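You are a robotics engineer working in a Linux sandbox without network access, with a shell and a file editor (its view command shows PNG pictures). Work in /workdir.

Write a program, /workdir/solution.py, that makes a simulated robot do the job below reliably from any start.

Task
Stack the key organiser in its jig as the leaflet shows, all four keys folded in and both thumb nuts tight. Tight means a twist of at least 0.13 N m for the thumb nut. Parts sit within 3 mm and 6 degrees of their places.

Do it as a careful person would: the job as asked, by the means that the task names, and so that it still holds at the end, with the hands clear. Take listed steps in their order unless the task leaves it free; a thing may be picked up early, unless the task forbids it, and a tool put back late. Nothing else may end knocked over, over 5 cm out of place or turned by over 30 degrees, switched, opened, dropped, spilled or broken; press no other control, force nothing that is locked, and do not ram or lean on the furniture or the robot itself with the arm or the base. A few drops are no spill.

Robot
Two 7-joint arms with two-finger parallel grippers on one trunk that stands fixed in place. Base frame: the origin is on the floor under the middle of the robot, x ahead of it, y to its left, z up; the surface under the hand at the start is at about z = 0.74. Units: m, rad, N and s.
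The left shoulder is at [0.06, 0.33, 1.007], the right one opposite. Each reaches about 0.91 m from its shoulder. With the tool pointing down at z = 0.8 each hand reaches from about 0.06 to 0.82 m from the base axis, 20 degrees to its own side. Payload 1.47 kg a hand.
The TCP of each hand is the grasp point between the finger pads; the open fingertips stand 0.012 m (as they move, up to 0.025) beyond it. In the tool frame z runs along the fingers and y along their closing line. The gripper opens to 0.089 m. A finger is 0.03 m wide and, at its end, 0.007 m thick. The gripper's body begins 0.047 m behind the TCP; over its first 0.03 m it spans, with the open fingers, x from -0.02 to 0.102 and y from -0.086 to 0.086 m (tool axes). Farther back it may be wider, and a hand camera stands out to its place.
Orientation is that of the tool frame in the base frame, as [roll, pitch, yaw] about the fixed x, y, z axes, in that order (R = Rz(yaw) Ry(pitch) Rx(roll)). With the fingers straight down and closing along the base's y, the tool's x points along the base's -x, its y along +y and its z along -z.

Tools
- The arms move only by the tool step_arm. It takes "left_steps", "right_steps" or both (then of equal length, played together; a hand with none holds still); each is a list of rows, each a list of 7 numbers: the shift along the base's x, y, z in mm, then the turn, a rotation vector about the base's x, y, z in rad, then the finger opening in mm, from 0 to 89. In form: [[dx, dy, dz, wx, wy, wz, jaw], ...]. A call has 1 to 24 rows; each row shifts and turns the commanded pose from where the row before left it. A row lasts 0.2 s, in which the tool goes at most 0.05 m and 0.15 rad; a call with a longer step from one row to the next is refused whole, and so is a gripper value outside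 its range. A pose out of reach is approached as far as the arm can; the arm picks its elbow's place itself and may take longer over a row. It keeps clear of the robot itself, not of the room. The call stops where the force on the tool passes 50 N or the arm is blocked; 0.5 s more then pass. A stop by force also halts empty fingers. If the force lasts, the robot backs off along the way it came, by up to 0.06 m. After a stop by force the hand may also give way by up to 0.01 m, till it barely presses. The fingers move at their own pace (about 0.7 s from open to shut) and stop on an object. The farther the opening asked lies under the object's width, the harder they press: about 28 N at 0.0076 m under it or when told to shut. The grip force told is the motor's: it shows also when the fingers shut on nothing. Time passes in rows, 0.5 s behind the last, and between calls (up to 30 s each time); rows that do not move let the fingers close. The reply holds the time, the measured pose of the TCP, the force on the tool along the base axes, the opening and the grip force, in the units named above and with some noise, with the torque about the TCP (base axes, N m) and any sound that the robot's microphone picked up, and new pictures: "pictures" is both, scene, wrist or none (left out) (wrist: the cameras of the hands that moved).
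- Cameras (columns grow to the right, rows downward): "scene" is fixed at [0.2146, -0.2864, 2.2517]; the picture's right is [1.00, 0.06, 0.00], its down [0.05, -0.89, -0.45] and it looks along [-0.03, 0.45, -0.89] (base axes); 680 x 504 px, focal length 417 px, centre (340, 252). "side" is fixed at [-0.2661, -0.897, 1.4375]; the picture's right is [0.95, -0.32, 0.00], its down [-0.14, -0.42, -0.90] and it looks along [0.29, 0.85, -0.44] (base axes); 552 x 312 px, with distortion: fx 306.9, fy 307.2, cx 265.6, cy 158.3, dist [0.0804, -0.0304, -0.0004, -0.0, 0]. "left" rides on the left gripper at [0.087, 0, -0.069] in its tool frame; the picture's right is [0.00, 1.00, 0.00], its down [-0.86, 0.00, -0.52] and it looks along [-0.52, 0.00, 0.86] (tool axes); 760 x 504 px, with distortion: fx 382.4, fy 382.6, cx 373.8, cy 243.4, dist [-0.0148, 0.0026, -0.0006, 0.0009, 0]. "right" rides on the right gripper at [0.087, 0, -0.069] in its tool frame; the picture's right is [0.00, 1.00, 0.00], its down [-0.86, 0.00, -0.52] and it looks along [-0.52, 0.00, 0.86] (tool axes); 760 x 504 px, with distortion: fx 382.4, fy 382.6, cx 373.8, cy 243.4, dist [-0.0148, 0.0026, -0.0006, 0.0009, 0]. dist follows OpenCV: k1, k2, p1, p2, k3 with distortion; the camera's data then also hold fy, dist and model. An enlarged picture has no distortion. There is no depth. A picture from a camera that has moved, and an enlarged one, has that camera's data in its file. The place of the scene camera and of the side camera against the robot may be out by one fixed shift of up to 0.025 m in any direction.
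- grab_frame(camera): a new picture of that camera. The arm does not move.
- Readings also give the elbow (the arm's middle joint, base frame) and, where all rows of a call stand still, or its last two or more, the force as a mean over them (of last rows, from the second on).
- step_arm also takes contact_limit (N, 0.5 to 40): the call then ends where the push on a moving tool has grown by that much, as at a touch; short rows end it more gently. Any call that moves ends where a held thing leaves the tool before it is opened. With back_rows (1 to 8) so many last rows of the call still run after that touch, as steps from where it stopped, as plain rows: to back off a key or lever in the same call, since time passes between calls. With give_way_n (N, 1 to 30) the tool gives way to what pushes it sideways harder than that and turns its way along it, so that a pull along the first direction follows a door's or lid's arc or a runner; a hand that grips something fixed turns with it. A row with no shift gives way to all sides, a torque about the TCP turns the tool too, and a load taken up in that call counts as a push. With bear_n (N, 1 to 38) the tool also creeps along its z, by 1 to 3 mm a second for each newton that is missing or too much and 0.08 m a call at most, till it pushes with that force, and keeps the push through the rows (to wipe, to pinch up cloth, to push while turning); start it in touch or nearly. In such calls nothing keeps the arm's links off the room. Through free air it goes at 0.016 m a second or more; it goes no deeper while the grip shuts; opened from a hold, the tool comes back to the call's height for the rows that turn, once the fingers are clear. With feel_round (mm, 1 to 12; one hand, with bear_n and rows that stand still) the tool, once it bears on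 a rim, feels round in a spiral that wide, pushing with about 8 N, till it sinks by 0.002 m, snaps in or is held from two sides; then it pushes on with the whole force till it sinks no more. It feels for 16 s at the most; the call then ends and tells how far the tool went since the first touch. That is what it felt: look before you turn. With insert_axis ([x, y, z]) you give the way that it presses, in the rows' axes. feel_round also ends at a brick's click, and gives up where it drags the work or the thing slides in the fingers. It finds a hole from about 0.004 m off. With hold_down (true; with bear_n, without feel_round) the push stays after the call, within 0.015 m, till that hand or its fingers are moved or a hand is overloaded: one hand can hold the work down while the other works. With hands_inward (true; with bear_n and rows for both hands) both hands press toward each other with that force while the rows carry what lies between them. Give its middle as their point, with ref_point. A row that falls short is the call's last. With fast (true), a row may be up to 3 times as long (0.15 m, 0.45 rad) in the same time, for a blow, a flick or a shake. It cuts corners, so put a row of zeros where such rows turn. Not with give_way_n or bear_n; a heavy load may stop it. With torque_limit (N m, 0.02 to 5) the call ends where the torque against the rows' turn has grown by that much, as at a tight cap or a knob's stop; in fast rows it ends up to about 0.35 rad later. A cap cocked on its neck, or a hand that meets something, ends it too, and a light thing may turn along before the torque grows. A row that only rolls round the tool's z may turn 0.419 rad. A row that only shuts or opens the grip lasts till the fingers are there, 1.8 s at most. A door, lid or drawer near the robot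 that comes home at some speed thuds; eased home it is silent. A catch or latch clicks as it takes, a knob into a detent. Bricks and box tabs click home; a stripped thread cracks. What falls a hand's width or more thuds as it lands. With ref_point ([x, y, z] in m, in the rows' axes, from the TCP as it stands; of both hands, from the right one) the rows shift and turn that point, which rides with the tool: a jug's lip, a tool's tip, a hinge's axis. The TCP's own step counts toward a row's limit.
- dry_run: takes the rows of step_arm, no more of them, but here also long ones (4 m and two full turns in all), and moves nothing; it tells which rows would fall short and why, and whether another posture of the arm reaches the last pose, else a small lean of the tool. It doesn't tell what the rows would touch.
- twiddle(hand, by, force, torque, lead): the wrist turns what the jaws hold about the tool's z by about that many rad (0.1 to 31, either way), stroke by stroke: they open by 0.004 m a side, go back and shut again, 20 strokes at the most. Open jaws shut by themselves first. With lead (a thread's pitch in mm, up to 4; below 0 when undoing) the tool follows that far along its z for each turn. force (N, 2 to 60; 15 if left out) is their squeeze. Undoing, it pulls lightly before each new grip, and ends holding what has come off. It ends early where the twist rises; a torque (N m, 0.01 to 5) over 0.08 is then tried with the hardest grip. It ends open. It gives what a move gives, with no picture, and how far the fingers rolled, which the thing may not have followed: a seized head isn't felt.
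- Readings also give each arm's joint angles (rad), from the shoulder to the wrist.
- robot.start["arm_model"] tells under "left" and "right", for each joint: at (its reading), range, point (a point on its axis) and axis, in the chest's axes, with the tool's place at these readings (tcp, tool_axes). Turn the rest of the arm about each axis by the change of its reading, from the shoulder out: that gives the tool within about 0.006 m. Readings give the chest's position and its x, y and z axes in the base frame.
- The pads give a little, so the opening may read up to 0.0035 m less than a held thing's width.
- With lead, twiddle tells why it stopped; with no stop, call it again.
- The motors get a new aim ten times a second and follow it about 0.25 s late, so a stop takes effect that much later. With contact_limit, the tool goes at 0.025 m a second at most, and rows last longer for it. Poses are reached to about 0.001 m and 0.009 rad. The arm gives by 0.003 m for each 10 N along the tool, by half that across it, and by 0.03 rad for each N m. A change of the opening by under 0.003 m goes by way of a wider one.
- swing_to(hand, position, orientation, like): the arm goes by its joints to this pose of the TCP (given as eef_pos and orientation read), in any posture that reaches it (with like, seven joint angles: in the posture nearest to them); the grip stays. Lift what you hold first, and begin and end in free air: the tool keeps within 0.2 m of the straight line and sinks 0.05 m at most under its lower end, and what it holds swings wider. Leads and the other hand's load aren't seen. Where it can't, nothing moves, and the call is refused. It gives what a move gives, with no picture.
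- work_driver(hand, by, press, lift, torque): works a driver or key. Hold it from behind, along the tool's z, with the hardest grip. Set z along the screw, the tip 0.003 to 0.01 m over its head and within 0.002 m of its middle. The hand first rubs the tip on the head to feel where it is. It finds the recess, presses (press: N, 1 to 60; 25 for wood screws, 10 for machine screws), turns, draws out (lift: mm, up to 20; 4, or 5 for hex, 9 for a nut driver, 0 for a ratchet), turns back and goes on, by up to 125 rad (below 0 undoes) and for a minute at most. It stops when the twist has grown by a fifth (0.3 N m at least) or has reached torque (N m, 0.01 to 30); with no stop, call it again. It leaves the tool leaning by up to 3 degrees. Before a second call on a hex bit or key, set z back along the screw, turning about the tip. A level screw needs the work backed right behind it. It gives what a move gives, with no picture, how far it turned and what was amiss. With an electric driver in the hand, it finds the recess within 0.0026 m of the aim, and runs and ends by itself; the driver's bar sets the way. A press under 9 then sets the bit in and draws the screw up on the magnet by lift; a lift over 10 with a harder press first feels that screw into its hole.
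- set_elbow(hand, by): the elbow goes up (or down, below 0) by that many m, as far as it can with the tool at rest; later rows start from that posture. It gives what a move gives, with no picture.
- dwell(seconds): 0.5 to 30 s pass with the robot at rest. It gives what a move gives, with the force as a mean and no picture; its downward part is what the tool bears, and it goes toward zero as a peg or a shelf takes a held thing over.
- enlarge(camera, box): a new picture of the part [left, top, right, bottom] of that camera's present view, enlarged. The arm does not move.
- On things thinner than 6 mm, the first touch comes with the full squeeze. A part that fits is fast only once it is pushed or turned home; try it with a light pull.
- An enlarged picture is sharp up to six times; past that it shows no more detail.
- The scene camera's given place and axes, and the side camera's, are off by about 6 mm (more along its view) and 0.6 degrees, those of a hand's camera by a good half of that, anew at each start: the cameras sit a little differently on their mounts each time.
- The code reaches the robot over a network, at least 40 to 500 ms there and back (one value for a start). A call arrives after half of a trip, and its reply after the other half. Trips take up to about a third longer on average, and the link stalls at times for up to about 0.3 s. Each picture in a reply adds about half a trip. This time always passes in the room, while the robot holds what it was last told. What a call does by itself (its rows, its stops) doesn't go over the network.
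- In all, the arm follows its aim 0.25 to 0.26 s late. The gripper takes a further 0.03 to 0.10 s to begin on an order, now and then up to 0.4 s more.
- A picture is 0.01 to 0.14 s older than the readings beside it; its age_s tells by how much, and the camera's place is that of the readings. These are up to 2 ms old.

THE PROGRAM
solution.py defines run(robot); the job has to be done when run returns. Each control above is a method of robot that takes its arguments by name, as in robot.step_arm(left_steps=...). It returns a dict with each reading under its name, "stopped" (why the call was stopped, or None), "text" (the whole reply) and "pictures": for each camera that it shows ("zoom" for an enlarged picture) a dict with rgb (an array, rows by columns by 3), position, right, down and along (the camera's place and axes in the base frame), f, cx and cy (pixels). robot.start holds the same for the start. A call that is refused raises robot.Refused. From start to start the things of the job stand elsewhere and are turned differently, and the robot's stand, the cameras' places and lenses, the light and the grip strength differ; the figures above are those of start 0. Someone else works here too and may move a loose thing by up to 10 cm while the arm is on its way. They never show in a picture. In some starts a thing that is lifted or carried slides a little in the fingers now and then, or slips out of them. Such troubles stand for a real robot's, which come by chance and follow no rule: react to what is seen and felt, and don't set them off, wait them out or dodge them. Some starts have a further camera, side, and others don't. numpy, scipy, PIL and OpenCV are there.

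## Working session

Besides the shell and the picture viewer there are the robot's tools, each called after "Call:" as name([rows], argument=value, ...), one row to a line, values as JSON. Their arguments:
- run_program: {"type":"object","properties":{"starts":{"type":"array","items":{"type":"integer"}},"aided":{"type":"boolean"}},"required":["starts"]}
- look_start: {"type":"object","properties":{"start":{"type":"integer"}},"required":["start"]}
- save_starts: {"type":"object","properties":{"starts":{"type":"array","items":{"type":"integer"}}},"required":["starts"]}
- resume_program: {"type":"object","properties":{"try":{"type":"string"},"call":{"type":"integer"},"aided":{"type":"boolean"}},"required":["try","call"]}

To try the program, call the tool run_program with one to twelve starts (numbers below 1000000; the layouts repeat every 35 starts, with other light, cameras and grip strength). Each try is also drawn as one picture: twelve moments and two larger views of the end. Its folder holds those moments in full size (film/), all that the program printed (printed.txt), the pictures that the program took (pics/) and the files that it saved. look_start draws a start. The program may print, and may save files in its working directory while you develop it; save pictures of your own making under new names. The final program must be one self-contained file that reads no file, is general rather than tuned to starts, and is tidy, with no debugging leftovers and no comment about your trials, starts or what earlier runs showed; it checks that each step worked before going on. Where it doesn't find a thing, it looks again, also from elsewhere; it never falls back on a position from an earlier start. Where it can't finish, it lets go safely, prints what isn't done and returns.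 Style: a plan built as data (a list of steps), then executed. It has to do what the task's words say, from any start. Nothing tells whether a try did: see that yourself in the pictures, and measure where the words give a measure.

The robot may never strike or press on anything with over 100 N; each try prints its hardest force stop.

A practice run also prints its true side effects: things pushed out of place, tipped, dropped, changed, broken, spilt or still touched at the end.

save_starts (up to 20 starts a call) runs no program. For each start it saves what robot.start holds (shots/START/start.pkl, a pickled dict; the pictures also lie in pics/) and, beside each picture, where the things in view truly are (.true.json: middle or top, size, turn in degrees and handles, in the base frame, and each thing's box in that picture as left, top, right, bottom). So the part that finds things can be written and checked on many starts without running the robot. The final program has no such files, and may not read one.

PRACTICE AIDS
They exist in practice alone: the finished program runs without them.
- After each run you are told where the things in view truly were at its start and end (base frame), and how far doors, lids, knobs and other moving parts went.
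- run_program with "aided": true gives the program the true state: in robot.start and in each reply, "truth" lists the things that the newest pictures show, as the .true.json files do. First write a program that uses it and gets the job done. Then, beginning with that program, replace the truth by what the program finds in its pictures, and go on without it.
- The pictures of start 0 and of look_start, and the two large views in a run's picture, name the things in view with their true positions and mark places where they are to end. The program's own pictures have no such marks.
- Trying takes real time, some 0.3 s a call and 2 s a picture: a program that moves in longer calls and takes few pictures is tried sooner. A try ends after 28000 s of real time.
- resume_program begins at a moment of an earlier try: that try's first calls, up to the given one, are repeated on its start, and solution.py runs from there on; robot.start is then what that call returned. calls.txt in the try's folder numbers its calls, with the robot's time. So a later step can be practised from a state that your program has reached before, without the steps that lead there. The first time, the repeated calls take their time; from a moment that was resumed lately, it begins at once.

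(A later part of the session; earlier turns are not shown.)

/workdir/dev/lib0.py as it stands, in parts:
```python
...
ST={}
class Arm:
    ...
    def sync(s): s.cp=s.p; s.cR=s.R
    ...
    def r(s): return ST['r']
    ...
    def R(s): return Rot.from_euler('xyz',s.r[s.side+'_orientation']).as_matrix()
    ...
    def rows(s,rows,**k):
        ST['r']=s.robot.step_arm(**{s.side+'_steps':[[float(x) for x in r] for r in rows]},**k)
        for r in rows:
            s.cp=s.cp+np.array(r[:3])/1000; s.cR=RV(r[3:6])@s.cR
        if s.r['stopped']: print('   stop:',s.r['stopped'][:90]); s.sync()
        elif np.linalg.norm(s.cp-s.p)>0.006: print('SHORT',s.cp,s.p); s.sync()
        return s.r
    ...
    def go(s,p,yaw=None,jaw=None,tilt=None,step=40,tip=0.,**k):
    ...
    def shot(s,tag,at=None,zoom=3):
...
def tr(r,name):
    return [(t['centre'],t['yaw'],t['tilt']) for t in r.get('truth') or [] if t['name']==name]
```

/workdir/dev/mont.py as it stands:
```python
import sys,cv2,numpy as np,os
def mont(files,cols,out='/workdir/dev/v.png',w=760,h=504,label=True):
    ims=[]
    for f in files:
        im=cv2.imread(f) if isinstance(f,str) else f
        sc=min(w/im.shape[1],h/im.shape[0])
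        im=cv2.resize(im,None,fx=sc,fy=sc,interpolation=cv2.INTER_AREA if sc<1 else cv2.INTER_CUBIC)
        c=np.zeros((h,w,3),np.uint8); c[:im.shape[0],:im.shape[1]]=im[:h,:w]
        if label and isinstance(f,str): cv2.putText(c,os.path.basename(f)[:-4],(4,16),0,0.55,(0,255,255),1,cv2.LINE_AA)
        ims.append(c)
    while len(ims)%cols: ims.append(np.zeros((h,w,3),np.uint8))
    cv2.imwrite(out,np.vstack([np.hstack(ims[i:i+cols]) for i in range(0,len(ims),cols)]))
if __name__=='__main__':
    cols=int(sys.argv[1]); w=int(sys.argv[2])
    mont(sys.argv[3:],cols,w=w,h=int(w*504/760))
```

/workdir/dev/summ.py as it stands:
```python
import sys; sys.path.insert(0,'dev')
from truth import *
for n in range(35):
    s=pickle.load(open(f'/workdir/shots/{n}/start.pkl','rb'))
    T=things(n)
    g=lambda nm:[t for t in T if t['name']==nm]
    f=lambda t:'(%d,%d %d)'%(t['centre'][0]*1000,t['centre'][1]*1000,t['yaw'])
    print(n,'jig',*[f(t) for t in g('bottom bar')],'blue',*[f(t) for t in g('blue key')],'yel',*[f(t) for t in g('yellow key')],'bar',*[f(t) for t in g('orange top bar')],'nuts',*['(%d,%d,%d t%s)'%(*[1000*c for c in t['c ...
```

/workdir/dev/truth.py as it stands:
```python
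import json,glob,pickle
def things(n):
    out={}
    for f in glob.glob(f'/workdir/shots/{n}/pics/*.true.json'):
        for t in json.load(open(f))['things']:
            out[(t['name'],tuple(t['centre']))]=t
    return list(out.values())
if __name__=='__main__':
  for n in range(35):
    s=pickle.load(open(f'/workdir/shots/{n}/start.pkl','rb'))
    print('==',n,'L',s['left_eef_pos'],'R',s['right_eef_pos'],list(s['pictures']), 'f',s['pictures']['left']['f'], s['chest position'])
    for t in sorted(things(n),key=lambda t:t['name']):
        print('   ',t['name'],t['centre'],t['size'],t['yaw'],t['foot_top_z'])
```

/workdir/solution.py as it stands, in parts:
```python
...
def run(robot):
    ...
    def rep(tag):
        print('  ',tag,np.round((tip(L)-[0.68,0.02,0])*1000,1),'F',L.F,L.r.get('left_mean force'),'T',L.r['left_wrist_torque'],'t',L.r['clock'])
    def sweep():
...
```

Call:
resume_program(try="009_start0", call=57, aided=true)

```text
start 0: the program ran to its end; ended at 132 s after 52 calls; force stops 0; side effects: key blue is still touched; picture: runs/012_start0/film.png
truly, at the start (base frame, m): red key middle [0.579, 0.259, 0.758], turned -93.0 degrees; blue key middle [0.671, 0.255, 0.758], turned -93.0 degrees; yellow key middle [0.533, 0.261, 0.758], turned -93.0 degrees; green key middle [0.625, 0.257, 0.758], turned -93.0 degrees; white spacer middle [0.677, -0.113, 0.757], turned -93.0 degrees; white spacer middle [0.673, -0.173, 0.757], turned -93.0 degrees; orange top bar middle [0.731, -0.146, 0.758], turned -93.0 degrees; thumb nut middle [0.735, 0.059, 0.745], turned -5.0 degrees; thumb nut middle [0.605, 0.034, 0.745], turned -11.0 degrees; ribbed beech board middle [0.665, -0.143, 0.748], turned -93.0 degrees;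 camera middle [0.605, -0.355, 0.781], turned -90.0 degrees; bottom bar middle [0.68, 0.065, 0.768], turned -90.0 degrees; ribbed beech board middle [0.602, 0.258, 0.748], turned -93.0 degrees; microphone middle [0.77, -0.285, 0.82], turned -90.0 degrees
truly, at the end (base frame, m): red key middle [0.68, 0.094, 0.761], turned -90.0 degrees; blue key middle [0.68, 0.035, 0.769], turned 90.0 degrees; yellow key middle [0.533, 0.261, 0.758], turned -93.0 degrees; green key middle [0.625, 0.257, 0.758], turned -93.0 degrees; white spacer middle [0.677, -0.113, 0.757], turned -93.0 degrees; white spacer middle [0.673, -0.173, 0.757], turned -93.0 degrees; orange top bar middle [0.731, -0.146, 0.758], turned -93.0 degrees; thumb nut middle [0.735, 0.059, 0.745], turned -5.0 degrees; thumb nut middle [0.605, 0.034, 0.745], turned -11.0 degrees; bottom bar middle [0.68, 0.065, 0.768], turned -90.0 degrees; ribbed beech board middle [0.665, -0.143, 0.748], turned -93.0 degrees; leaflet middle [0.891, 0.068, 0.873], turned -89.0 degrees; ribbed beech board middle [0.602, 0.258, 0.748], turned -93.0 degrees; camera middle [0.605, -0.355, 0.781], turned -90.0 degrees; microphone middle [0.77, -0.285, 0.82], turned -90.0 degrees; blue plug middle [0.72, -0.452, 0.746], turned 0.0 degrees
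6.2] F [-1.9  2.2  1.9] [-1.6, 1.87, 0.34] T [0.06, 0.06, 0.03] t 107.5
   0 -0.6 cmd [1.3 0.2] [  1.5   0.2 766.2] F [-1.1  2.2 -0.4] [-1.48, 2.07, 0.62] T [0.04, 0.02, -0.02] t 108.7
   0 -0.6 cmd [0.7 0.2] [  0.8   0.1 766.2] F [ 0.7  1.7 -0.2] [0.13, 2.41, -0.36] T [0.05, -0.02, 0.02] t 109.9
   0 -0.6 cmd [0.1 0.2] [ -0.2   0.3 766.3] F [ 0.2  0.7 -0.1] [0.75, 1.33, -0.18] T [0.03, -0.02, -0.04] t 111.0
   0 -0.6 cmd [-0.5  0.2] [ -0.2   0.3 766.3] F [ 0.7  1.2 -0.7] [0.84, 1.09, 0.08] T [0.02, 0.0, -0.01] t 112.2
   0 -0.6 cmd [-1.1  0.2] [ -0.9   0.4 766.5] F [1.9 1.2 0.2] [1.56, 1.55, -0.01] T [0.05, -0.05, 0.01] t 113.4
   0 -0.6 cmd [-1.7  0.2] [ -0.9   0.4 766.5] F [ 2.   1.5 -0.1] [1.81, 1.33, 0.14] T [0.05, -0.05, 0.0] t 114.5
   0 0.6 cmd [-1.1  0.2] [ -0.9   0.3 766.5] F [ 2.1  2.8 -0.6] [1.72, 1.61, -0.14] T [0.04, -0.01, -0.01] t 115.7
   0 0.6 cmd [-0.5  0.2] [ -0.6   0.1 766.3] F [1.1 1.7 0.5] [0.54, 2.23, 0.1] T [0.05, 0.01, 0.0] t 116.8
   0 0.6 cmd [0.1 0.2] [  0.4   0.4 767. ] F [ 0.3  1.4 -0.2] [-0.04, 1.11, -0.44] T [0.01, -0.01, 0.0] t 118.0
   1 0.6 cmd [0.1 0.8] [  0.5   0.4 767.1] F [-0.3  0.4 -0.4] [-0.04, 0.47, -0.54] T [0.01, -0.03, -0.01] t 119.2
   1 0.6 cmd [0.1 1.4] [  0.5   1.2 767.1] F [ 0.  -0.3 -0.6] [-0.51, -0.04, -0.39] T [0.01, 0.01, -0.02] t 120.3
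   1 0.6 cmd [0.1 2. ] [  0.5   1.3 767. ] F [0.1 0.8 0.3] [0.13, 0.2, -0.01] T [-0.02, 0.02, 0.01] t 121.5
   1 -0.6 cmd [0.1 1.4] [  0.3   1.3 765.9] F [ 0.4  0.3 -0.3] [-0.29, 0.13, -0.18] T [-0.02, -0.02, 0.0] t 122.7
   1 -0.6 cmd [0.1 0.8] [  0.4   0.1 766.1] F [0.1 0.2 0.2] [0.12, 0.0, -0.24] T [0.0, -0.01, 0.02] t 123.8
   1 -0.6 cmd [0.1 0.2] [ -0.1   0.4 767.1] F [-0.8  1.7 -0.2] [0.14, 0.56, -0.26] T [0.01, -0.01, 0.01] t 125.0
   1 -0.6 cmd [ 0.1 -0.4] [  0.1   0.4 765.9] F [-0.5  2.4  0.4] [-0.11, 1.88, 0.05] T [0.01, 0.02, 0.04] t 126.2
   1 -0.6 cmd [ 0.1 -1. ] [  0.1   0.3 765.9] F [-0.5  3.   1.1] [-0.14, 2.87, 0.14] T [0.08, 0.01, 0.02] t 127.3
   1 -0.6 cmd [ 0.1 -1.6] [  0.2   0.2 765.9] F [-1.1  3.7  0.4] [-0.65, 3.7, 0.34] T [0.06, 0.0, 0.02] t 128.5
   1 0.6 cmd [ 0.1 -1. ] [  0.2   0.2 765.8] F [-0.7  4.4  0.3] [-0.7, 3.72, 0.8] T [0.09, 0.01, 0.01] t 129.7
   1 0.6 cmd [ 0.1 -0.4] [  0.2   0.3 765.7] F [-0.4  3.5  0.5] [-0.53, 2.75, 0.04] T [0.09, 0.01, 0.01] t 130.8
   1 0.6 cmd [0.1 0.2] [  0.3   0.4 765.6] F [-0.4  0.9  0.4] [0.27, 1.75, -0.43] T [0.03, 0.02, -0.02] t 132.0
[([0.68, 0.035, 0.769], 90.0, 3)] [0.68028566 0.02040071 0.76564719]
```

```bash
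cd /workdir; cut -c1-150 runs/012_start0/printed.txt | head -34; ls runs/012_start0
```

```text
   start [  0.1   0.2 784.7] F [0.1 0.4 0.1] [0.06, 0.25, 0.04] T [-0.03, 0.04, -0.01] t 71.0
   thread [ -0.4   0.1 776.5] F [1.  0.9 0.3] None T [0.01, 0.0, -0.02] t 73.3
   0 0.6 cmd [0.7 0.2] [  0.8   0.1 776.2] F [-0.5 -0.7  0.6] [-0.18, 0.17, -0.02] T [-0.01, 0.01, -0.03] t 74.5
   0 0.6 cmd [1.3 0.2] [  1.4   0.6 776.3] F [-1.   0.1 -0.1] [-0.3, 0.02, -0.54] T [0.03, 0.01, 0.0] t 75.7
   0 0.6 cmd [1.9 0.2] [  2.4   0.4 775.7] F [ 0.2 -0.5  0.3] [-0.09, 0.09, -0.09] T [0.0, 0.04, 0.01] t 76.8
   0 -0.6 cmd [1.3 0.2] [  2.6   0.4 775.7] F [ 0.1 -0.7  0.5] [-0.34, 0.13, -0.32] T [0.0, 0.0, 0.02] t 78.0
   0 -0.6 cmd [0.7 0.2] [  1.6   0.6 776.7] F [0.2 0.7 0.1] [-0.3, -0.02, -0.09] T [0.01, -0.03, -0.01] t 79.2
   0 -0.6 cmd [0.1 0.2] [  0.4   0.3 776.7] F [0.9 0.2 0. ] [0.27, 0.02, -0.24] T [-0.01, 0.03, 0.03] t 80.4
   0 -0.6 cmd [-0.5  0.2] [ -0.4   0.5 776.5] F [-0.6  0.8 -0.1] [0.37, -0.1, -0.21] T [-0.02, -0.04, -0.02] t 81.7
   0 -0.6 cmd [-1.1  0.2] [ -0.4   0.5 776.5] F [-0.5  0.1 -0.2] [0.33, 0.52, -0.13] T [-0.02, 0.0, -0.01] t 82.9
   0 -0.6 cmd [-1.7  0.2] [ -0.4   0.5 776.5] F [ 0.4 -0.1 -0.1] [0.46, 0.1, -0.22] T [0.01, -0.03, -0.02] t 84.0
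   0 0.6 cmd [-1.1  0.2] [  0.4   0.2 776.6] F [0.4 0.4 0. ] [-0.05, 0.41, -0.01] T [-0.01, 0.0, 0.01] t 85.2
   0 0.6 cmd [-0.5  0.2] [  0.7   0.2 775.5] F [-0.1  0.   0.1] [-0.37, 0.48, 0.29] T [0.02, 0.0, 0.02] t 86.3
   0 0.6 cmd [0.1 0.2] [  0.7   0.2 775.5] F [-0.3 -0.4  0.7] [-0.03, -0.12, 0.1] T [-0.03, 0.02, 0.0] t 87.5
   1 0.6 cmd [0.1 0.8] [  0.4   1.2 776.7] F [0.5 0.  0.8] [0.2, -0.23, -0.04] T [0.0, 0.0, -0.02] t 88.7
   1 0.6 cmd [0.1 1.4] [  0.4   2.2 776.5] F [-0.5  0.2 -0.5] [-0.04, -0.28, -0.17] T [-0.04, 0.01, 0.07] t 89.8
   1 0.6 cmd [0.1 2. ] [  0.2   2.2 776.6] F [-0.8 -2.   1. ] [0.08, -1.55, 0.07] T [-0.05, -0.03, -0.01] t 91.0
   1 -0.6 cmd [0.1 1.4] [  0.1   2.2 775.6] F [ 0.4 -1.4  0.2] [0.18, -1.66, 0.14] T [-0.06, 0.01, -0.01] t 92.2
   1 -0.6 cmd [0.1 0.8] [  0.4   1.1 775.5] F [-0.1  0.4  0.6] [-0.06, -0.05, -0.17] T [-0.01, -0.02, 0.01] t 93.3
   1 -0.6 cmd [0.1 0.2] [  0.3   0.1 776.6] F [-0.3 -0.4 -0.7] [-0.14, 0.35, -0.24] T [0.0, 0.0, -0.01] t 94.5
   1 -0.6 cmd [ 0.1 -0.4] [  0.3   0.1 776.6] F [-0.2  0.4 -0.4] [-0.24, 0.11, -0.43] T [0.03, 0.03, 0.0] t 95.7
   1 -0.6 cmd [ 0.1 -1. ] [  0.7  -0.5 776.5] F [0.  0.6 0.1] [-0.05, 1.59, 0.53] T [0.05, -0.01, 0.0] t 96.8
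   1 -0.6 cmd [ 0.1 -1.6] [  0.8  -1.1 776.8] F [-0.2  1.1  1. ] [-0.35, 2.13, 0.48] T [0.07, -0.05, 0.01] t 98.0
   1 0.6 cmd [ 0.1 -1. ] [  0.4  -0.3 777.5] F [-0.2  0.9 -0.5] [0.05, 1.72, -0.3] T [0.03, 0.0, 0.01] t 99.2
   1 0.6 cmd [ 0.1 -0.4] [  0.5   0.1 776.8] F [-0.4  1.2  0.5] [0.09, 1.63, 0.42] T [0.03, 0.0, -0.03] t 100.3
   1 0.6 cmd [0.1 0.2] [  0.3   0.1 776.7] F [-0.5  0.7 -0.7] [-0.02, 0.55, -0.21] T [0.01, -0.01, -0.04] t 101.5
   lower [  1.1   0.1 766.2] F [ 0.6  0.4 -0.1] None T [0.0, -0.01, 0.0] t 104.1
   0 0.6 cmd [0.7 0.2] [  1.4   0.2 766.4] F [-2.   1.5  1.4] [-1.78, 1.66, 0.28] T [0.0, 0.04, 0.03] t 105.2
   0 0.6 cmd [1.3 0.2] [  1.5   0.2 766.3] F [-2.2  2.3  1.2] [-1.59, 1.75, 0.62] T [0.01, -0.01, -0.01] t 106.4
   0 0.6 cmd [1.9 0.2] [  1.5   0.2 766.2] F [-1.9  2.2  1.9] [-1.6, 1.87, 0.34] T [0.06, 0.06, 0.03] t 107.5
   0 -0.6 cmd [1.3 0.2] [  1.5   0.2 766.2] F [-1.1  2.2 -0.4] [-1.48, 2.07, 0.62] T [0.04, 0.02, -0.02] t 108.7
   0 -0.6 cmd [0.7 0.2] [  0.8   0.1 766.2] F [ 0.7  1.7 -0.2] [0.13, 2.41, -0.36] T [0.05, -0.02, 0.02] t 109.9
   0 -0.6 cmd [0.1 0.2] [ -0.2   0.3 766.3] F [ 0.2  0.7 -0.1] [0.75, 1.33, -0.18] T [0.03, -0.02, -0.04] t 111.0
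   0 -0.6 cmd [-0.5  0.2] [ -0.2   0.3 766.3] F [ 0.7  1.2 -0.7] [0.84, 1.09, 0.08] T [0.02, 0.0, -0.01] t 112.2
calls.txt
film
film.png
log.pkl
pics
printed.txt
s00_end.png
solution.py
```

```bash
cd /workdir
cat dev/lib0.py > solution.py; cat >> solution.py <<'E'
d=np.radians
def tip(A): return A.p+A.R[:,2]*0.0247
def run(robot):
    ST['r']=robot.dwell(seconds=0.5)
    L=Arm(robot,'left'); L.jaw=0; L.yaw=d(270); tilt=[d(-8),0,0]
    Z=[0,0,0,0,0,0,0]; C=np.array([0.6803,0.021,0])
    def rep(tag):
        print('  ',tag,np.round((tip(L)-C)*1000,1),'F',L.F,L.r.get('left_mean force'),'t',L.r['clock'],[l[-28:] for l in L.r['text'].split('\n') if 'went' in l])
    for meth in ('feel','circle'):
      for off in [(0,-1.1),(1.3,0),(-1,0.8),(0,2.5),(2,-2)]:
        h=C+[off[0]/1000,off[1]/1000,0.786]
        L.go(h,d(270),tilt=tilt,tip=0.0247,step=5); L.rows([Z]); print(meth,off); rep('hover')
        L.rows([[0,0,-1.5,0,0,0,0]]*18,contact_limit=3); rep('down')
        for k in range(3):
            if tip(L)[2]<0.762: break
            if meth=='feel':
                L.rows([Z]*2,bear_n=6,feel_round=3,insert_axis=[0,0,-1]); rep('feel'); L.sync()
            else:
                a=np.arange(0,25)*2*np.pi/8; rad=np.minimum(np.arange(0,25)/8*(1+k*0.5),1.4+k)*(np.arange(25)<24)
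                P=np.c_[rad*np.cos(a),rad*np.sin(a)]
                L.rows([[*q,0,0,0,0,0] for q in np.diff(P,axis=0)],bear_n=4,insert_axis=[0,0,-1]); rep('circle'); L.sync()
        L.rows([[0,0,2,0,0,0,0]]*int(np.ceil((786-tip(L)[2]*1000)/2)))
    print(tr(L.shot('end',[0.68,0.02,0.77]),'blue key'),tip(L))
E
```

```text
(no output)
```

Call:
resume_program(try="009_start0", call=57, aided=true)

```text
start 0: the program ran to its end; ended at 228 s after 58 calls; force stops 0; side effects: key blue is still touched; picture: runs/013_start0/film.png
truly, at the start (base frame, m): red key middle [0.579, 0.259, 0.758], turned -93.0 degrees; blue key middle [0.671, 0.255, 0.758], turned -93.0 degrees; yellow key middle [0.533, 0.261, 0.758], turned -93.0 degrees; green key middle [0.625, 0.257, 0.758], turned -93.0 degrees; white spacer middle [0.677, -0.113, 0.757], turned -93.0 degrees; white spacer middle [0.673, -0.173, 0.757], turned -93.0 degrees; orange top bar middle [0.731, -0.146, 0.758], turned -93.0 degrees; thumb nut middle [0.735, 0.059, 0.745], turned -5.0 degrees; thumb nut middle [0.605, 0.034, 0.745], turned -11.0 degrees; ribbed beech board middle [0.665, -0.143, 0.748], turned -93.0 degrees; camera middle [0.605, -0.355, 0.781], turned -90.0 degrees; bottom bar middle [0.68, 0.065, 0.768], turned -90.0 degrees; ribbed beech board middle [0.602, 0.258, 0.748], turned -93.0 degrees; microphone middle [0.77, -0.285, 0.82], turned -90.0 degrees
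truly, at the end (base frame, m): red key middle [0.681, 0.093, 0.761], turned -88.0 degrees; blue key middle [0.681, 0.033, 0.789], turned 90.0 degrees; yellow key middle [0.533, 0.261, 0.758], turned -93.0 degrees; green key middle [0.625, 0.257, 0.758], turned -93.0 degrees; white spacer middle [0.677, -0.113, 0.757], turned -93.0 degrees; white spacer middle [0.673, -0.173, 0.757], turned -93.0 degrees; orange top bar middle [0.731, -0.146, 0.758], turned -93.0 degrees; thumb nut middle [0.735, 0.059, 0.745], turned -5.0 degrees; thumb nut middle [0.605, 0.034, 0.745], turned -11.0 degrees; bottom bar middle [0.68, 0.065, 0.768], turned -90.0 degrees; ribbed beech board middle [0.665, -0.143, 0.748], turned -93.0 degrees; leaflet middle [0.891, 0.068, 0.873], turned -89.0 degrees; ribbed beech board middle [0.602, 0.258, 0.748], turned -93.0 degrees; camera middle [0.605, -0.355, 0.781], turned -90.0 degrees; microphone middle [0.77, -0.285, 0.82], turned -90.0 degrees; blue plug middle [0.72, -0.452, 0.746], turned 0.0 degrees
 hand): it sank and bears again, or is held from two sides; the comm
   feel [ -0.8   0.9 759.7] F [ 1.6 -0.9  0.4] [0.18, -0.13, 4.54] t 134.2 ['h: [-0.0037, 0.0028, -0.022]']
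circle (0, -1.1)
   hover [  0.8  -1.6 786.5] F [ 0.4  0.2 -0.1] [0.21, -0.02, -0.21] t 139.1 []
   stop: stopped in row 5 (left hand): the force on the tool changed by as much as was asked; the c
   down [  0.8  -1.4 781.8] F [-0.4 -0.7  0.8] None t 140.8 []
SHORT [0.6776 0.0196 0.8063] [0.6776 0.0201 0.7975]
   circle [  0.8  -0.9 773.1] F [-0.1  1.2  1.7] None t 146.1 []
SHORT [0.6776 0.0201 0.7975] [0.678  0.0202 0.7884]
   circle [  1.1  -0.7 763.9] F [-1.3  2.2  1. ] None t 151.5 []
   circle [  0.8  -0.6 759.9] F [-1.7  1.6  3.3] None t 156.9 []
circle (1.3, 0)
   hover [  2.4  -0.9 784.5] F [ 0.8  0.  -0.7] [0.18, 0.0, -0.22] t 161.9 []
   stop: stopped in row 5 (left hand): the force on the tool changed by as much as was asked; the c
   down [  3.2  -1.2 781.7] F [0.  0.2 0.4] None t 163.4 []
   circle [  3.4  -2.1 781.5] F [ 0.  -0.9  3.2] None t 168.8 []
SHORT [0.6801 0.019  0.8059] [0.6788 0.0203 0.7908]
   circle [  1.9  -0.8 766.3] F [-0.9  1.8  0.4] None t 174.2 []
SHORT [0.6788 0.0203 0.7908] [0.6779 0.0203 0.7845]
   circle [  0.9  -0.7 760. ] F [-4.6  3.1  3.8] None t 179.7 []
circle (-1, 0.8)
   hover [  1.4  -0.5 785.3] F [-0.3 -0.2 -0.1] [-0.02, 0.04, -0.28] t 184.3 []
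   stop: stopped in row 18 (left hand): the force on the tool changed by as much as was asked; the 
   down [  0.5  -0.6 760.3] F [-0.5  0.   0.6] None t 189.0 []
circle (0, 2.5)
   hover [ -0.5   3.4 785. ] F [-0.3  0.1 -1.4] [0.41, -0.09, -0.35] t 193.8 []
   stop: stopped in row 4 (left hand): the force on the tool changed by as much as was asked; the c
   down [ -0.3   3.3 781.9] F [ 0.8 -0.7 -0.2] None t 195.3 []
   circle [  1.5   1.5 781.6] F [ 0.3 -0.3  3.1] None t 200.6 []
SHORT [0.6782 0.0226 0.806 ] [0.6769 0.0223 0.7923]
   circle [  0.1   1.2 767.9] F [-0.8 -1.8 -0.2] None t 206.0 []
SHORT [0.6769 0.0223 0.7923] [0.6775 0.022  0.7848]
   circle [  0.8   0.9 760.4] F [-0.2 -2.1  4. ] None t 211.4 []
circle (2, -2)
   hover [  1.4   0.5 783.2] F [ 0.7  0.4 -0.2] [-0.21, 0.36, -0.14] t 216.2 []
   stop: stopped in row 15 (left hand): the force on the tool changed by as much as was asked; the 
   down [  0.7  -0.6 764. ] F [-1.6  0.3 -0.5] None t 219.8 []
   circle [  1.   -0.5 760.2] F [-3.5  2.6  5.1] None t 225.2 []
[([0.681, 0.033, 0.789], 90.0, 3)] [0.68123663 0.01886249 0.78544028]
```

```bash
cd /workdir; cut -c1-150 runs/013_start0/printed.txt | head -70
```

```text
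feel (0, -1.1)
   hover [ -0.2  -1.  785.6] F [ 0.5  0.  -1.1] [0.45, -0.12, -0.39] t 72.5 []
   stop: stopped in row 13 (left hand): the force on the tool changed by as much as was asked; the 
   down [  0.5  -0.9 772.9] F [1.1 0.7 0.2] None t 75.7 []
   stop: stopped in row 2 (left hand): it sank and bears again, or is held from two sides; the comm
   feel [ -0.5  -0.2 759.8] F [-0.2  0.   0.2] [-0.77, 0.71, 3.69] t 79.2 ['h: [-0.001, 0.0006, -0.0131]']
feel (1.3, 0)
   hover [  1.3  -0.1 785.4] F [-0.2 -0.4 -0.2] [0.18, -0.04, 0.05] t 84.0 []
   stop: stopped in row 6 (left hand): the force on the tool changed by as much as was asked; the c
   down [  1.2  -0.4 781.2] F [ 0.6 -0.4  0.9] None t 85.8 []
   stop: stopped in row 2 (left hand): it sank and bears again, or is held from two sides; the comm
   feel [  1.1  -0.9 773. ] F [-0.8  1.1  0.3] [-2.16, 0.74, 3.75] t 88.8 [' [-0.0013, -0.0002, -0.0086]']
   stop: stopped in row 2 (left hand): it sank and bears again, or is held from two sides; the comm
   feel [ -0.1   0.2 759.8] F [-0.5 -0.5  0.3] [-1.11, 0.27, 3.42] t 92.2 [': [-0.0012, 0.0009, -0.0131]']
feel (-1, 0.8)
   hover [ -1.    1.  786.4] F [ 1.   0.5 -0.1] [0.2, -0.24, -0.04] t 97.3 []
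   stop: stopped in row 11 (left hand): the force on the tool changed by as much as was asked; the 
   down [ -0.8   0.3 772.6] F [ 0.2 -0.2 -0.9] None t 100.0 []
   stop: stopped in row 2 (left hand): it sank and bears again, or is held from two sides; the comm
   feel [ -1.    0.5 760.1] F [ 1.1 -0.6 -0.1] [-0.67, 0.06, 4.75] t 107.0 ['h: [-0.0014, 0.0007, 0.0002]']
feel (0, 2.5)
   hover [ -0.1   3.1 785.8] F [-0.3 -1.   0.2] [0.0, -0.24, 0.14] t 111.7 []
   stop: stopped in row 6 (left hand): the force on the tool changed by as much as was asked; the c
   down [ -0.1   2.3 781.9] F [ 0.  -0.1 -0.1] None t 113.5 []
   stop: stopped in row 2 (left hand): it sank and bears again, or is held from two sides; the comm
   feel [ -0.7   0.6 759.5] F [ 0.3 -0.3  1.3] [-0.07, 0.2, 3.67] t 118.9 [' [-0.0007, -0.0014, -0.0221]']
feel (2, -2)
   hover [  1.9  -1.6 785.5] F [ 0.9  0.4 -0.5] [-0.19, -0.03, -0.49] t 123.9 []
   stop: stopped in row 6 (left hand): the force on the tool changed by as much as was asked; the c
   down [  2.9  -1.8 781.7] F [0.7 0.2 0.9] None t 125.7 []
   stop: stopped in row 2 (left hand): it sank and bears again, or is held from two sides; the comm
   feel [ -0.8   0.9 759.7] F [ 1.6 -0.9  0.4] [0.18, -0.13, 4.54] t 134.2 ['h: [-0.0037, 0.0028, -0.022]']
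circle (0, -1.1)
   hover [  0.8  -1.6 786.5] F [ 0.4  0.2 -0.1] [0.21, -0.02, -0.21] t 139.1 []
   stop: stopped in row 5 (left hand): the force on the tool changed by as much as was asked; the c
   down [  0.8  -1.4 781.8] F [-0.4 -0.7  0.8] None t 140.8 []
SHORT [0.6776 0.0196 0.8063] [0.6776 0.0201 0.7975]
   circle [  0.8  -0.9 773.1] F [-0.1  1.2  1.7] None t 146.1 []
SHORT [0.6776 0.0201 0.7975] [0.678  0.0202 0.7884]
   circle [  1.1  -0.7 763.9] F [-1.3  2.2  1. ] None t 151.5 []
   circle [  0.8  -0.6 759.9] F [-1.7  1.6  3.3] None t 156.9 []
circle (1.3, 0)
   hover [  2.4  -0.9 784.5] F [ 0.8  0.  -0.7] [0.18, 0.0, -0.22] t 161.9 []
   stop: stopped in row 5 (left hand): the force on the tool changed by as much as was asked; the c
   down [  3.2  -1.2 781.7] F [0.  0.2 0.4] None t 163.4 []
   circle [  3.4  -2.1 781.5] F [ 0.  -0.9  3.2] None t 168.8 []
SHORT [0.6801 0.019  0.8059] [0.6788 0.0203 0.7908]
   circle [  1.9  -0.8 766.3] F [-0.9  1.8  0.4] None t 174.2 []
SHORT [0.6788 0.0203 0.7908] [0.6779 0.0203 0.7845]
   circle [  0.9  -0.7 760. ] F [-4.6  3.1  3.8] None t 179.7 []
circle (-1, 0.8)
   hover [  1.4  -0.5 785.3] F [-0.3 -0.2 -0.1] [-0.02, 0.04, -0.28] t 184.3 []
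   stop: stopped in row 18 (left hand): the force on the tool changed by as much as was asked; the 
   down [  0.5  -0.6 760.3] F [-0.5  0.   0.6] None t 189.0 []
circle (0, 2.5)
   hover [ -0.5   3.4 785. ] F [-0.3  0.1 -1.4] [0.41, -0.09, -0.35] t 193.8 []
   stop: stopped in row 4 (left hand): the force on the tool changed by as much as was asked; the c
   down [ -0.3   3.3 781.9] F [ 0.8 -0.7 -0.2] None t 195.3 []
   circle [  1.5   1.5 781.6] F [ 0.3 -0.3  3.1] None t 200.6 []
SHORT [0.6782 0.0226 0.806 ] [0.6769 0.0223 0.7923]
   circle [  0.1   1.2 767.9] F [-0.8 -1.8 -0.2] None t 206.0 []
SHORT [0.6769 0.0223 0.7923] [0.6775 0.022  0.7848]
   circle [  0.8   0.9 760.4] F [-0.2 -2.1  4. ] None t 211.4 []
circle (2, -2)
   hover [  1.4   0.5 783.2] F [ 0.7  0.4 -0.2] [-0.21, 0.36, -0.14] t 216.2 []
   stop: stopped in row 15 (left hand): the force on the tool changed by as much as was asked; the 
   down [  0.7  -0.6 764. ] F [-1.6  0.3 -0.5] None t 219.8 []
   circle [  1.   -0.5 760.2] F [-3.5  2.6  5.1] None t 225.2 []
[([0.681, 0.033, 0.789], 90.0, 3)] [0.68123663 0.01886249 0.78544028]
```

```bash
cd /workdir
cat dev/fit0.py; echo ------; cat dev/ba.py; python3 dev/summ.py | cut -c1-220
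```

```text
import numpy as np, cv2, pickle
from scipy.spatial.transform import Rotation as Rot
from scipy.optimize import least_squares
from scipy.ndimage import gaussian_filter1d
np.set_printoptions(suppress=True,linewidth=200,precision=3)
def RV(v): return Rot.from_rotvec(v).as_matrix()
def VR(R): return Rot.from_matrix(R).as_rotvec()
def Rz(a): return RV([0,0,a])
M=np.array([[0,1,0],[-0.85627,0,-0.51653],[-0.51653,0,0.85627]]).T
C0=np.array([87.,0,-69])
class View:
    def __init__(s,pic,R=None,p=None):
        s.rgb=pic['rgb']; s.f=pic['f']; s.c=np.array([pic['cx'],pic['cy']])-0.5
        s.R0=Rot.from_matrix(np.array([pic['right'],pic['down'],pic['along']]).T).as_matrix() if R is None else R
        s.p0=np.array(pic['position'])*1000 if p is None else p
        s.mount(np.zeros(7))
    def mount(s,m):
        s.R=s.R0@RV(np.array(m[3:6])/1000); s.p=s.p0+s.R0@m[:3]; s.fs=s.f*(1+m[6]/1000)
    def project(s,P):
        q=(P-s.p)@s.R
        return s.c+s.fs*q[...,:2]/q[...,2:]
def rrect(l,w,r,n=5):
    a=np.linspace(0,np.pi/2,n)
    return np.vstack([np.c_[sx*(l/2-r)+r*np.cos(a+k*np.pi/2),sy*(w/2-r)+r*np.sin(a+k*np.pi/2)] for k,(sx,sy) in enumerate([(1,1),(-1,1),(-1,-1),(1,-1)])])
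def ring(o,z): return np.c_[o,np.full(len(o),z)]
def sil(view,P,step):
    "returns (i,j,t) samples along silhouette and normals"
    uv=view.project(P)
    h=cv2.convexHull(uv.astype('f4'),returnPoints=False).ravel()
    i,j=h,np.roll(h,-1)
    L=np.linalg.norm(P[j]-P[i],axis=1); cum=np.r_[0,np.cumsum(L)]
    s=np.arange(step/2,cum[-1],step); k=np.searchsorted(cum,s)-1
    t=(s-cum[k])/L[k]; d=uv[j[k]]-uv[i[k]]; n=np.c_[d[:,1],-d[:,0]]; n/=np.linalg.norm(n,axis=1)[:,None]
    if np.sum(n*(uv[i[k]]-uv.mean(0)))<0: n=-n
    return i[k],j[k],t[:,None],n
def edges(feat,uv,n,rng,sig=1.0):
    s=np.arange(-rng-3,rng+3.01,0.5)
    g=(uv[:,None]+s[None,:,None]*n[:,None]).astype('f4')
    pr=cv2.remap(feat,g[...,0],g[...,1],cv2.INTER_LINEAR,borderMode=cv2.BORDER_CONSTANT,borderValue=float('nan'))
    ok=np.isfinite(pr).all(1); pr=np.nan_to_num(pr)
    d=-gaussian_filter1d(pr,2*sig,axis=1,order=1)
    w=np.exp(-0.5*(s/rng)**2)*(abs(s)<=rng)
    k=np.clip(np.argmax(d*w,1),1,len(s)-2); r=np.arange(len(k))
    a,b,c=d[r,k-1],d[r,k],d[r,k+1]
    off=s[k]+0.5*np.clip(0.5*(a-c)/np.minimum(a-2*b+c,-1e-6),-1,1)
    return uv+off[:,None]*n,b*ok
------
from fit0 import *
import sys
LOG=pickle.load(open(sys.argv[1]+'/log.pkl','rb'))
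def model(g):
    L,W,r,zj,pl,pw,zb,bl,bw=g[:9]
    block=np.vstack([ring(rrect(L,W,r),740),ring(rrect(L,W,r),zj-0.8),ring(rrect(L-1.6,W-1.6,r-.8),zj)])
    dark=np.vstack([ring(rrect(pl,pw,0.01,2),zj),ring(rrect(bl,bw,6),zb)])
    return block,dark
def run(side,use):
    V=[]
    for l in LOG:
        if l['side']!=side or not l['tag'].startswith('cal'): continue
        v=View(l['pic']) if use=='cam' else View(l['pic'],l['R']@M,l['p']*1000+l['R']@C0)
        im=v.rgb.astype('f4'); v.feat=im[...,0]-im[...,2]; V.append(v)
    x=np.r_[0,0,0,0,0,0,0, 680,65,0, 170,56,5,757,113,23,758,112,22]
    x[:2]=(2.5,-3) if side=='left' else (0,0)
    x0=x.copy()
    sg=np.r_[5,5,5,10,10,10,float(sys.argv[2]),50,50,1, 20,20,3,3,2,2,3,.01,.01]
    def world(x):
        R=Rz(-np.pi/2+x[9]); return [P@R.T+[x[7],x[8],0] for P in model(x[10:])]
    for rng in (25,15,8,5,3,2):
        obs=[]; W=world(x)
        for v in V:
            v.mount(x[:7])
            for k,(P,sgn) in enumerate(zip(W,(1,-1))):
                i,j,t,n=sil(v,P,2.5)
                uv=v.project(P[i]*(1-t)+P[j]*t)
                e,s=edges(v.feat*sgn,uv,n,rng)
                ok=s>1.5
                obs.append((v,k,i[ok],j[ok],t[ok],n[ok],e[ok]))
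        def res(x,split=False):
            W=world(x); out=[]
            for v in V: v.mount(x[:7])
            for v,k,i,j,t,n,e in obs:
                P=W[k]; out.append(np.sum((v.project(P[i]*(1-t)+P[j]*t)-e)*n,1))
            return out if split else np.r_[np.concatenate(out),(x-x0)/sg]
        x=least_squares(res,x,loss='cauchy',f_scale=rng/4,x_scale=sg.clip(max=3)).x
    r=res(x,True)
    print(side,use,'mount',x[:7],'jig',x[7:10],'geom',x[10:],'med',np.median(abs(np.concatenate(r))))
    print('   per view',np.array([np.median(abs(np.r_[r[2*i],r[2*i+1]])) for i in range(len(V))]))
    return V,world(x),obs
for side in('left','right'):
  for use in('tcp','cam'):
    V,W,obs=run(side,use)
    if side=='left':
        ims=[]
        for v in (V[0],V[3],V[4],V[8]):
            im=cv2.resize(v.rgb[...,::-1],None,fx=2,fy=2,interpolation=cv2.INTER_CUBIC)
            for P in W:
                i,j,t,n=sil(v,P,2.5)
                for u in v.project(P[i]*(1-t)+P[j]*t): cv2.circle(im,(int(2*u[0]+1),int(2*u[1]+1)),1,(0,255,0),-1)
            for y in(20,110):
                u=v.project(np.array([680.,y,783])); cv2.circle(im,(int(2*u[0]+1),int(2*u[1]+1)),2,(0,0,255),-1)
            ims.append(im)
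        from mont import mont; mont(ims,2,w=1000,h=663)
0 jig (680,65 -90) blue (671,255 -93) yel (533,261 -93) bar (731,-146 -93) nuts (735,59,745 t0) (605,34,745 t0) R [479, -132, 998] True 382 382
1 jig (680,-35 -90) blue (734,188 -89) yel (596,185 -89) bar (709,-220 -108) nuts (726,73,745 t0) (629,-47,745 t0) R [426, -181, 1068] True 382 382
2 jig (680,115 -90) blue (746,305 -97) yel (609,323 -97) bar (663,-74 -94) nuts (610,-213,745 t0) (557,195,745 t0) R [450, -107, 1017] True 382 382
3 jig (680,115 -90) blue (708,279 -93) yel (570,286 -93) bar (738,-99 -91) nuts (527,-195,745 t0) (620,6,745 t0) R [440, -141, 1047] True 382 382
4 jig (680,65 -90) blue (663,248 -92) yel (526,252 -92) bar (667,-159 -98) nuts (739,46,745 t0) (592,111,745 t0) R [364, -144, 1093] True 382 382
5 jig (680,-35 -90) blue (688,183 -83) yel (551,167 -83) bar (739,-234 -96) nuts (718,43,745 t0) (614,-54,745 t0) R [341, -615, 1014] True 382 382
6 jig blue (737,277 -112) yel (609,328 -112) bar (757,-77 -83) nuts (614,58,745 t0) (600,-21,748 t90) R [438, -147, 1015] True 382 382
7 jig (680,-35 -90) blue (688,167 -72) yel (557,124 -72) bar (741,-229 -91) nuts (537,-70,745 t0) (706,-132,745 t0) R [478, -308, 1035] True 382 382
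8 jig (730,15 -90) blue (729,177 -82) yel (593,159 -82) bar (730,-183 -85) nuts (797,-87,745 t0) (575,-152,753 t0) R [421, -191, 1061] True 382 382
9 jig (680,65 -90) blue (701,265 -90) yel (563,265 -90) bar (735,-114 -90) nuts (562,26,745 t0) (726,100,745 t0) R [382, -84, 1095] True 382 382
10 jig (680,15 -90) blue (720,220 -68) yel (593,167 -68) bar (751,-197 -86) nuts (739,-70,745 t0) (539,-224,745 t0) R [428, -175, 1080] True 382 382
11 jig (680,-35 -90) blue (737,165 -84) yel (599,152 -84) bar (667,-194 -84) nuts (565,-344,745 t0) (569,-73,745 t0) R [433, -161, 1011] True 382 382
12 jig (730,115 -90) blue (753,271 -93) yel (616,277 -93) bar (786,-90 -90) nuts (583,-72,745 t0) (608,33,745 t0) R [481, -112, 1026] True 382 382
13 jig (680,65 -90) blue (726,222 -101) yel (591,248 -101) bar (736,-140 -90) nuts (798,-204,745 t0) (518,-7,745 t0) R [430, -170, 1037] True 382 382
14 jig (680,-35 -90) blue (699,121 -111) yel (570,170 -111) bar (662,-218 -90) nuts (562,-325,745 t0) (724,-43,745 t0) R [401, -230, 1066] True 382 382
15 jig (680,165 -90) blue (733,340 -91) yel (595,342 -91) bar (673,6 -86) nuts (554,215,745 t0) (617,154,745 t0) R [459, -53, 1008] True 382 382
16 jig (730,115 -90) blue (766,314 -68) yel (638,262 -68) bar (740,-78 -103) nuts (819,-53,745 t0) (660,76,745 t0) R [438, -148, 1053] True 382 382
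17 jig (680,115 -90) blue (701,339 -89) yel (563,337 -89) bar (721,-103 -90) nuts (527,132,745 t0) (727,22,745 t0) R [439, -146, 1064] True 382 382
18 jig (680,15 -90) blue (747,182 -97) yel (610,199 -97) bar (704,-147 -72) nuts (615,68,745 t0) (607,1,745 t0) R [578, -225, 992] True 382 382
19 jig (680,-35 -90) blue (695,177 -86) yel (558,168 -86) bar (687,-209 -86) nuts (596,-54,745 t0) (734,-113,745 t0) R [415, -204, 1031] True 382 382
20 jig blue (726,257 -72) yel (595,215 -72) bar (741,-156 -94) nuts (542,-25,745 t0) (576,67,745 t0) R [464, -650, 994] True 382 382
21 jig (680,65 -90) blue (695,253 -89) yel (557,251 -89) bar (749,-110 -90) nuts (512,53,745 t0) (580,9,745 t0) R [431, -168, 1006] True 382 382
22 jig blue (788,205 -70) yel (658,157 -70) bar (736,-202 -88) nuts (620,-41,745 t0) (562,-24,745 t0) R [350, -605, 1092] True 382 382
23 jig (680,-35 -90) blue (743,129 -91) yel (605,130 -91) bar (701,-191 -72) nuts (573,22,745 t0) (717,-64,745 t0) R [430, -169, 1035] True 382 382
24 jig (680,-35 -90) blue (751,172 -91) yel (613,173 -91) bar (736,-212 -89) nuts (548,-302,745 t0) (529,-66,745 t0) R [430, -170, 1066] True 382 382
25 jig (680,15 -90) blue (699,224 -81) yel (563,202 -81) bar (668,-137 -92) nuts (731,-79,745 t0) (580,-21,745 t0) R [440, -142, 1033] True 382 382
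26 jig blue (734,190 -93) yel (597,198 -93) bar (732,-194 -91) nuts (880,-191,745 t0) (597,-189,753 t0) R [401, -229, 1071] True 382 382
27 jig blue (735,278 -80) yel (599,255 -80) bar (718,-63 -93) nuts (793,-122,745 t0) (682,119,745 t0) R [376, -106, 1097] True 382 382
28 jig (680,65 -90) blue (726,278 -87) yel (589,270 -87) bar (736,-140 -90) nuts (588,-59,745 t0) (657,-252,745 t0) R [417, -200, 1041] True 382 382
29 jig (680,-35 -90) blue (737,112 -105) yel (604,147 -105) bar (737,-209 -99) nuts (567,-44,745 t0) (542,-186,745 t0) R [428, -176, 1038] True 382 382
30 jig (680,65 -90) blue (704,240 -81) yel (567,218 -81) bar (736,-140 -90) nuts (542,-93,745 t0) (758,37,745 t0) R [528, -219, 991] True 382 382
31 jig blue (399,582 -47) yel (298,488 -47) bar (652,303 -45) nuts (695,403,745 t0) (536,484,745 t0) R [390, 29, 1050] True 382 382
32 jig blue (770,324 -95) yel (632,336 -95) bar (733,-85 -87) nuts (612,-126,753 t0) (684,-210,745 t0) R [437, -153, 996] True 382 382
33 jig (680,65 -90) blue (705,271 -90) yel (567,271 -90) bar (750,-128 -104) nuts (587,137,745 t0) (643,-243,745 t0) R [452, -665, 1073] True 382 382
34 jig (680,165 -90) blue (739,370 -90) yel (601,370 -90) bar (697,-56 -90) nuts (583,265,745 t0) (575,111,745 t0) R [388, -45, 1086] True 382 382
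```

```bash
cd /workdir; ls runs/010_start36; python3 dev/mont.py 3 640 runs/010_start{36,37,38,39,40,41,42,44,45,46,66}/*overL.png
```

```text
calls.txt
film
film.png
log.pkl
pics
printed.txt
s00_firstL.png
s01_firstR.png
s02_overL.png
s03_overR.png
s04_leaf.png
solution.py
```

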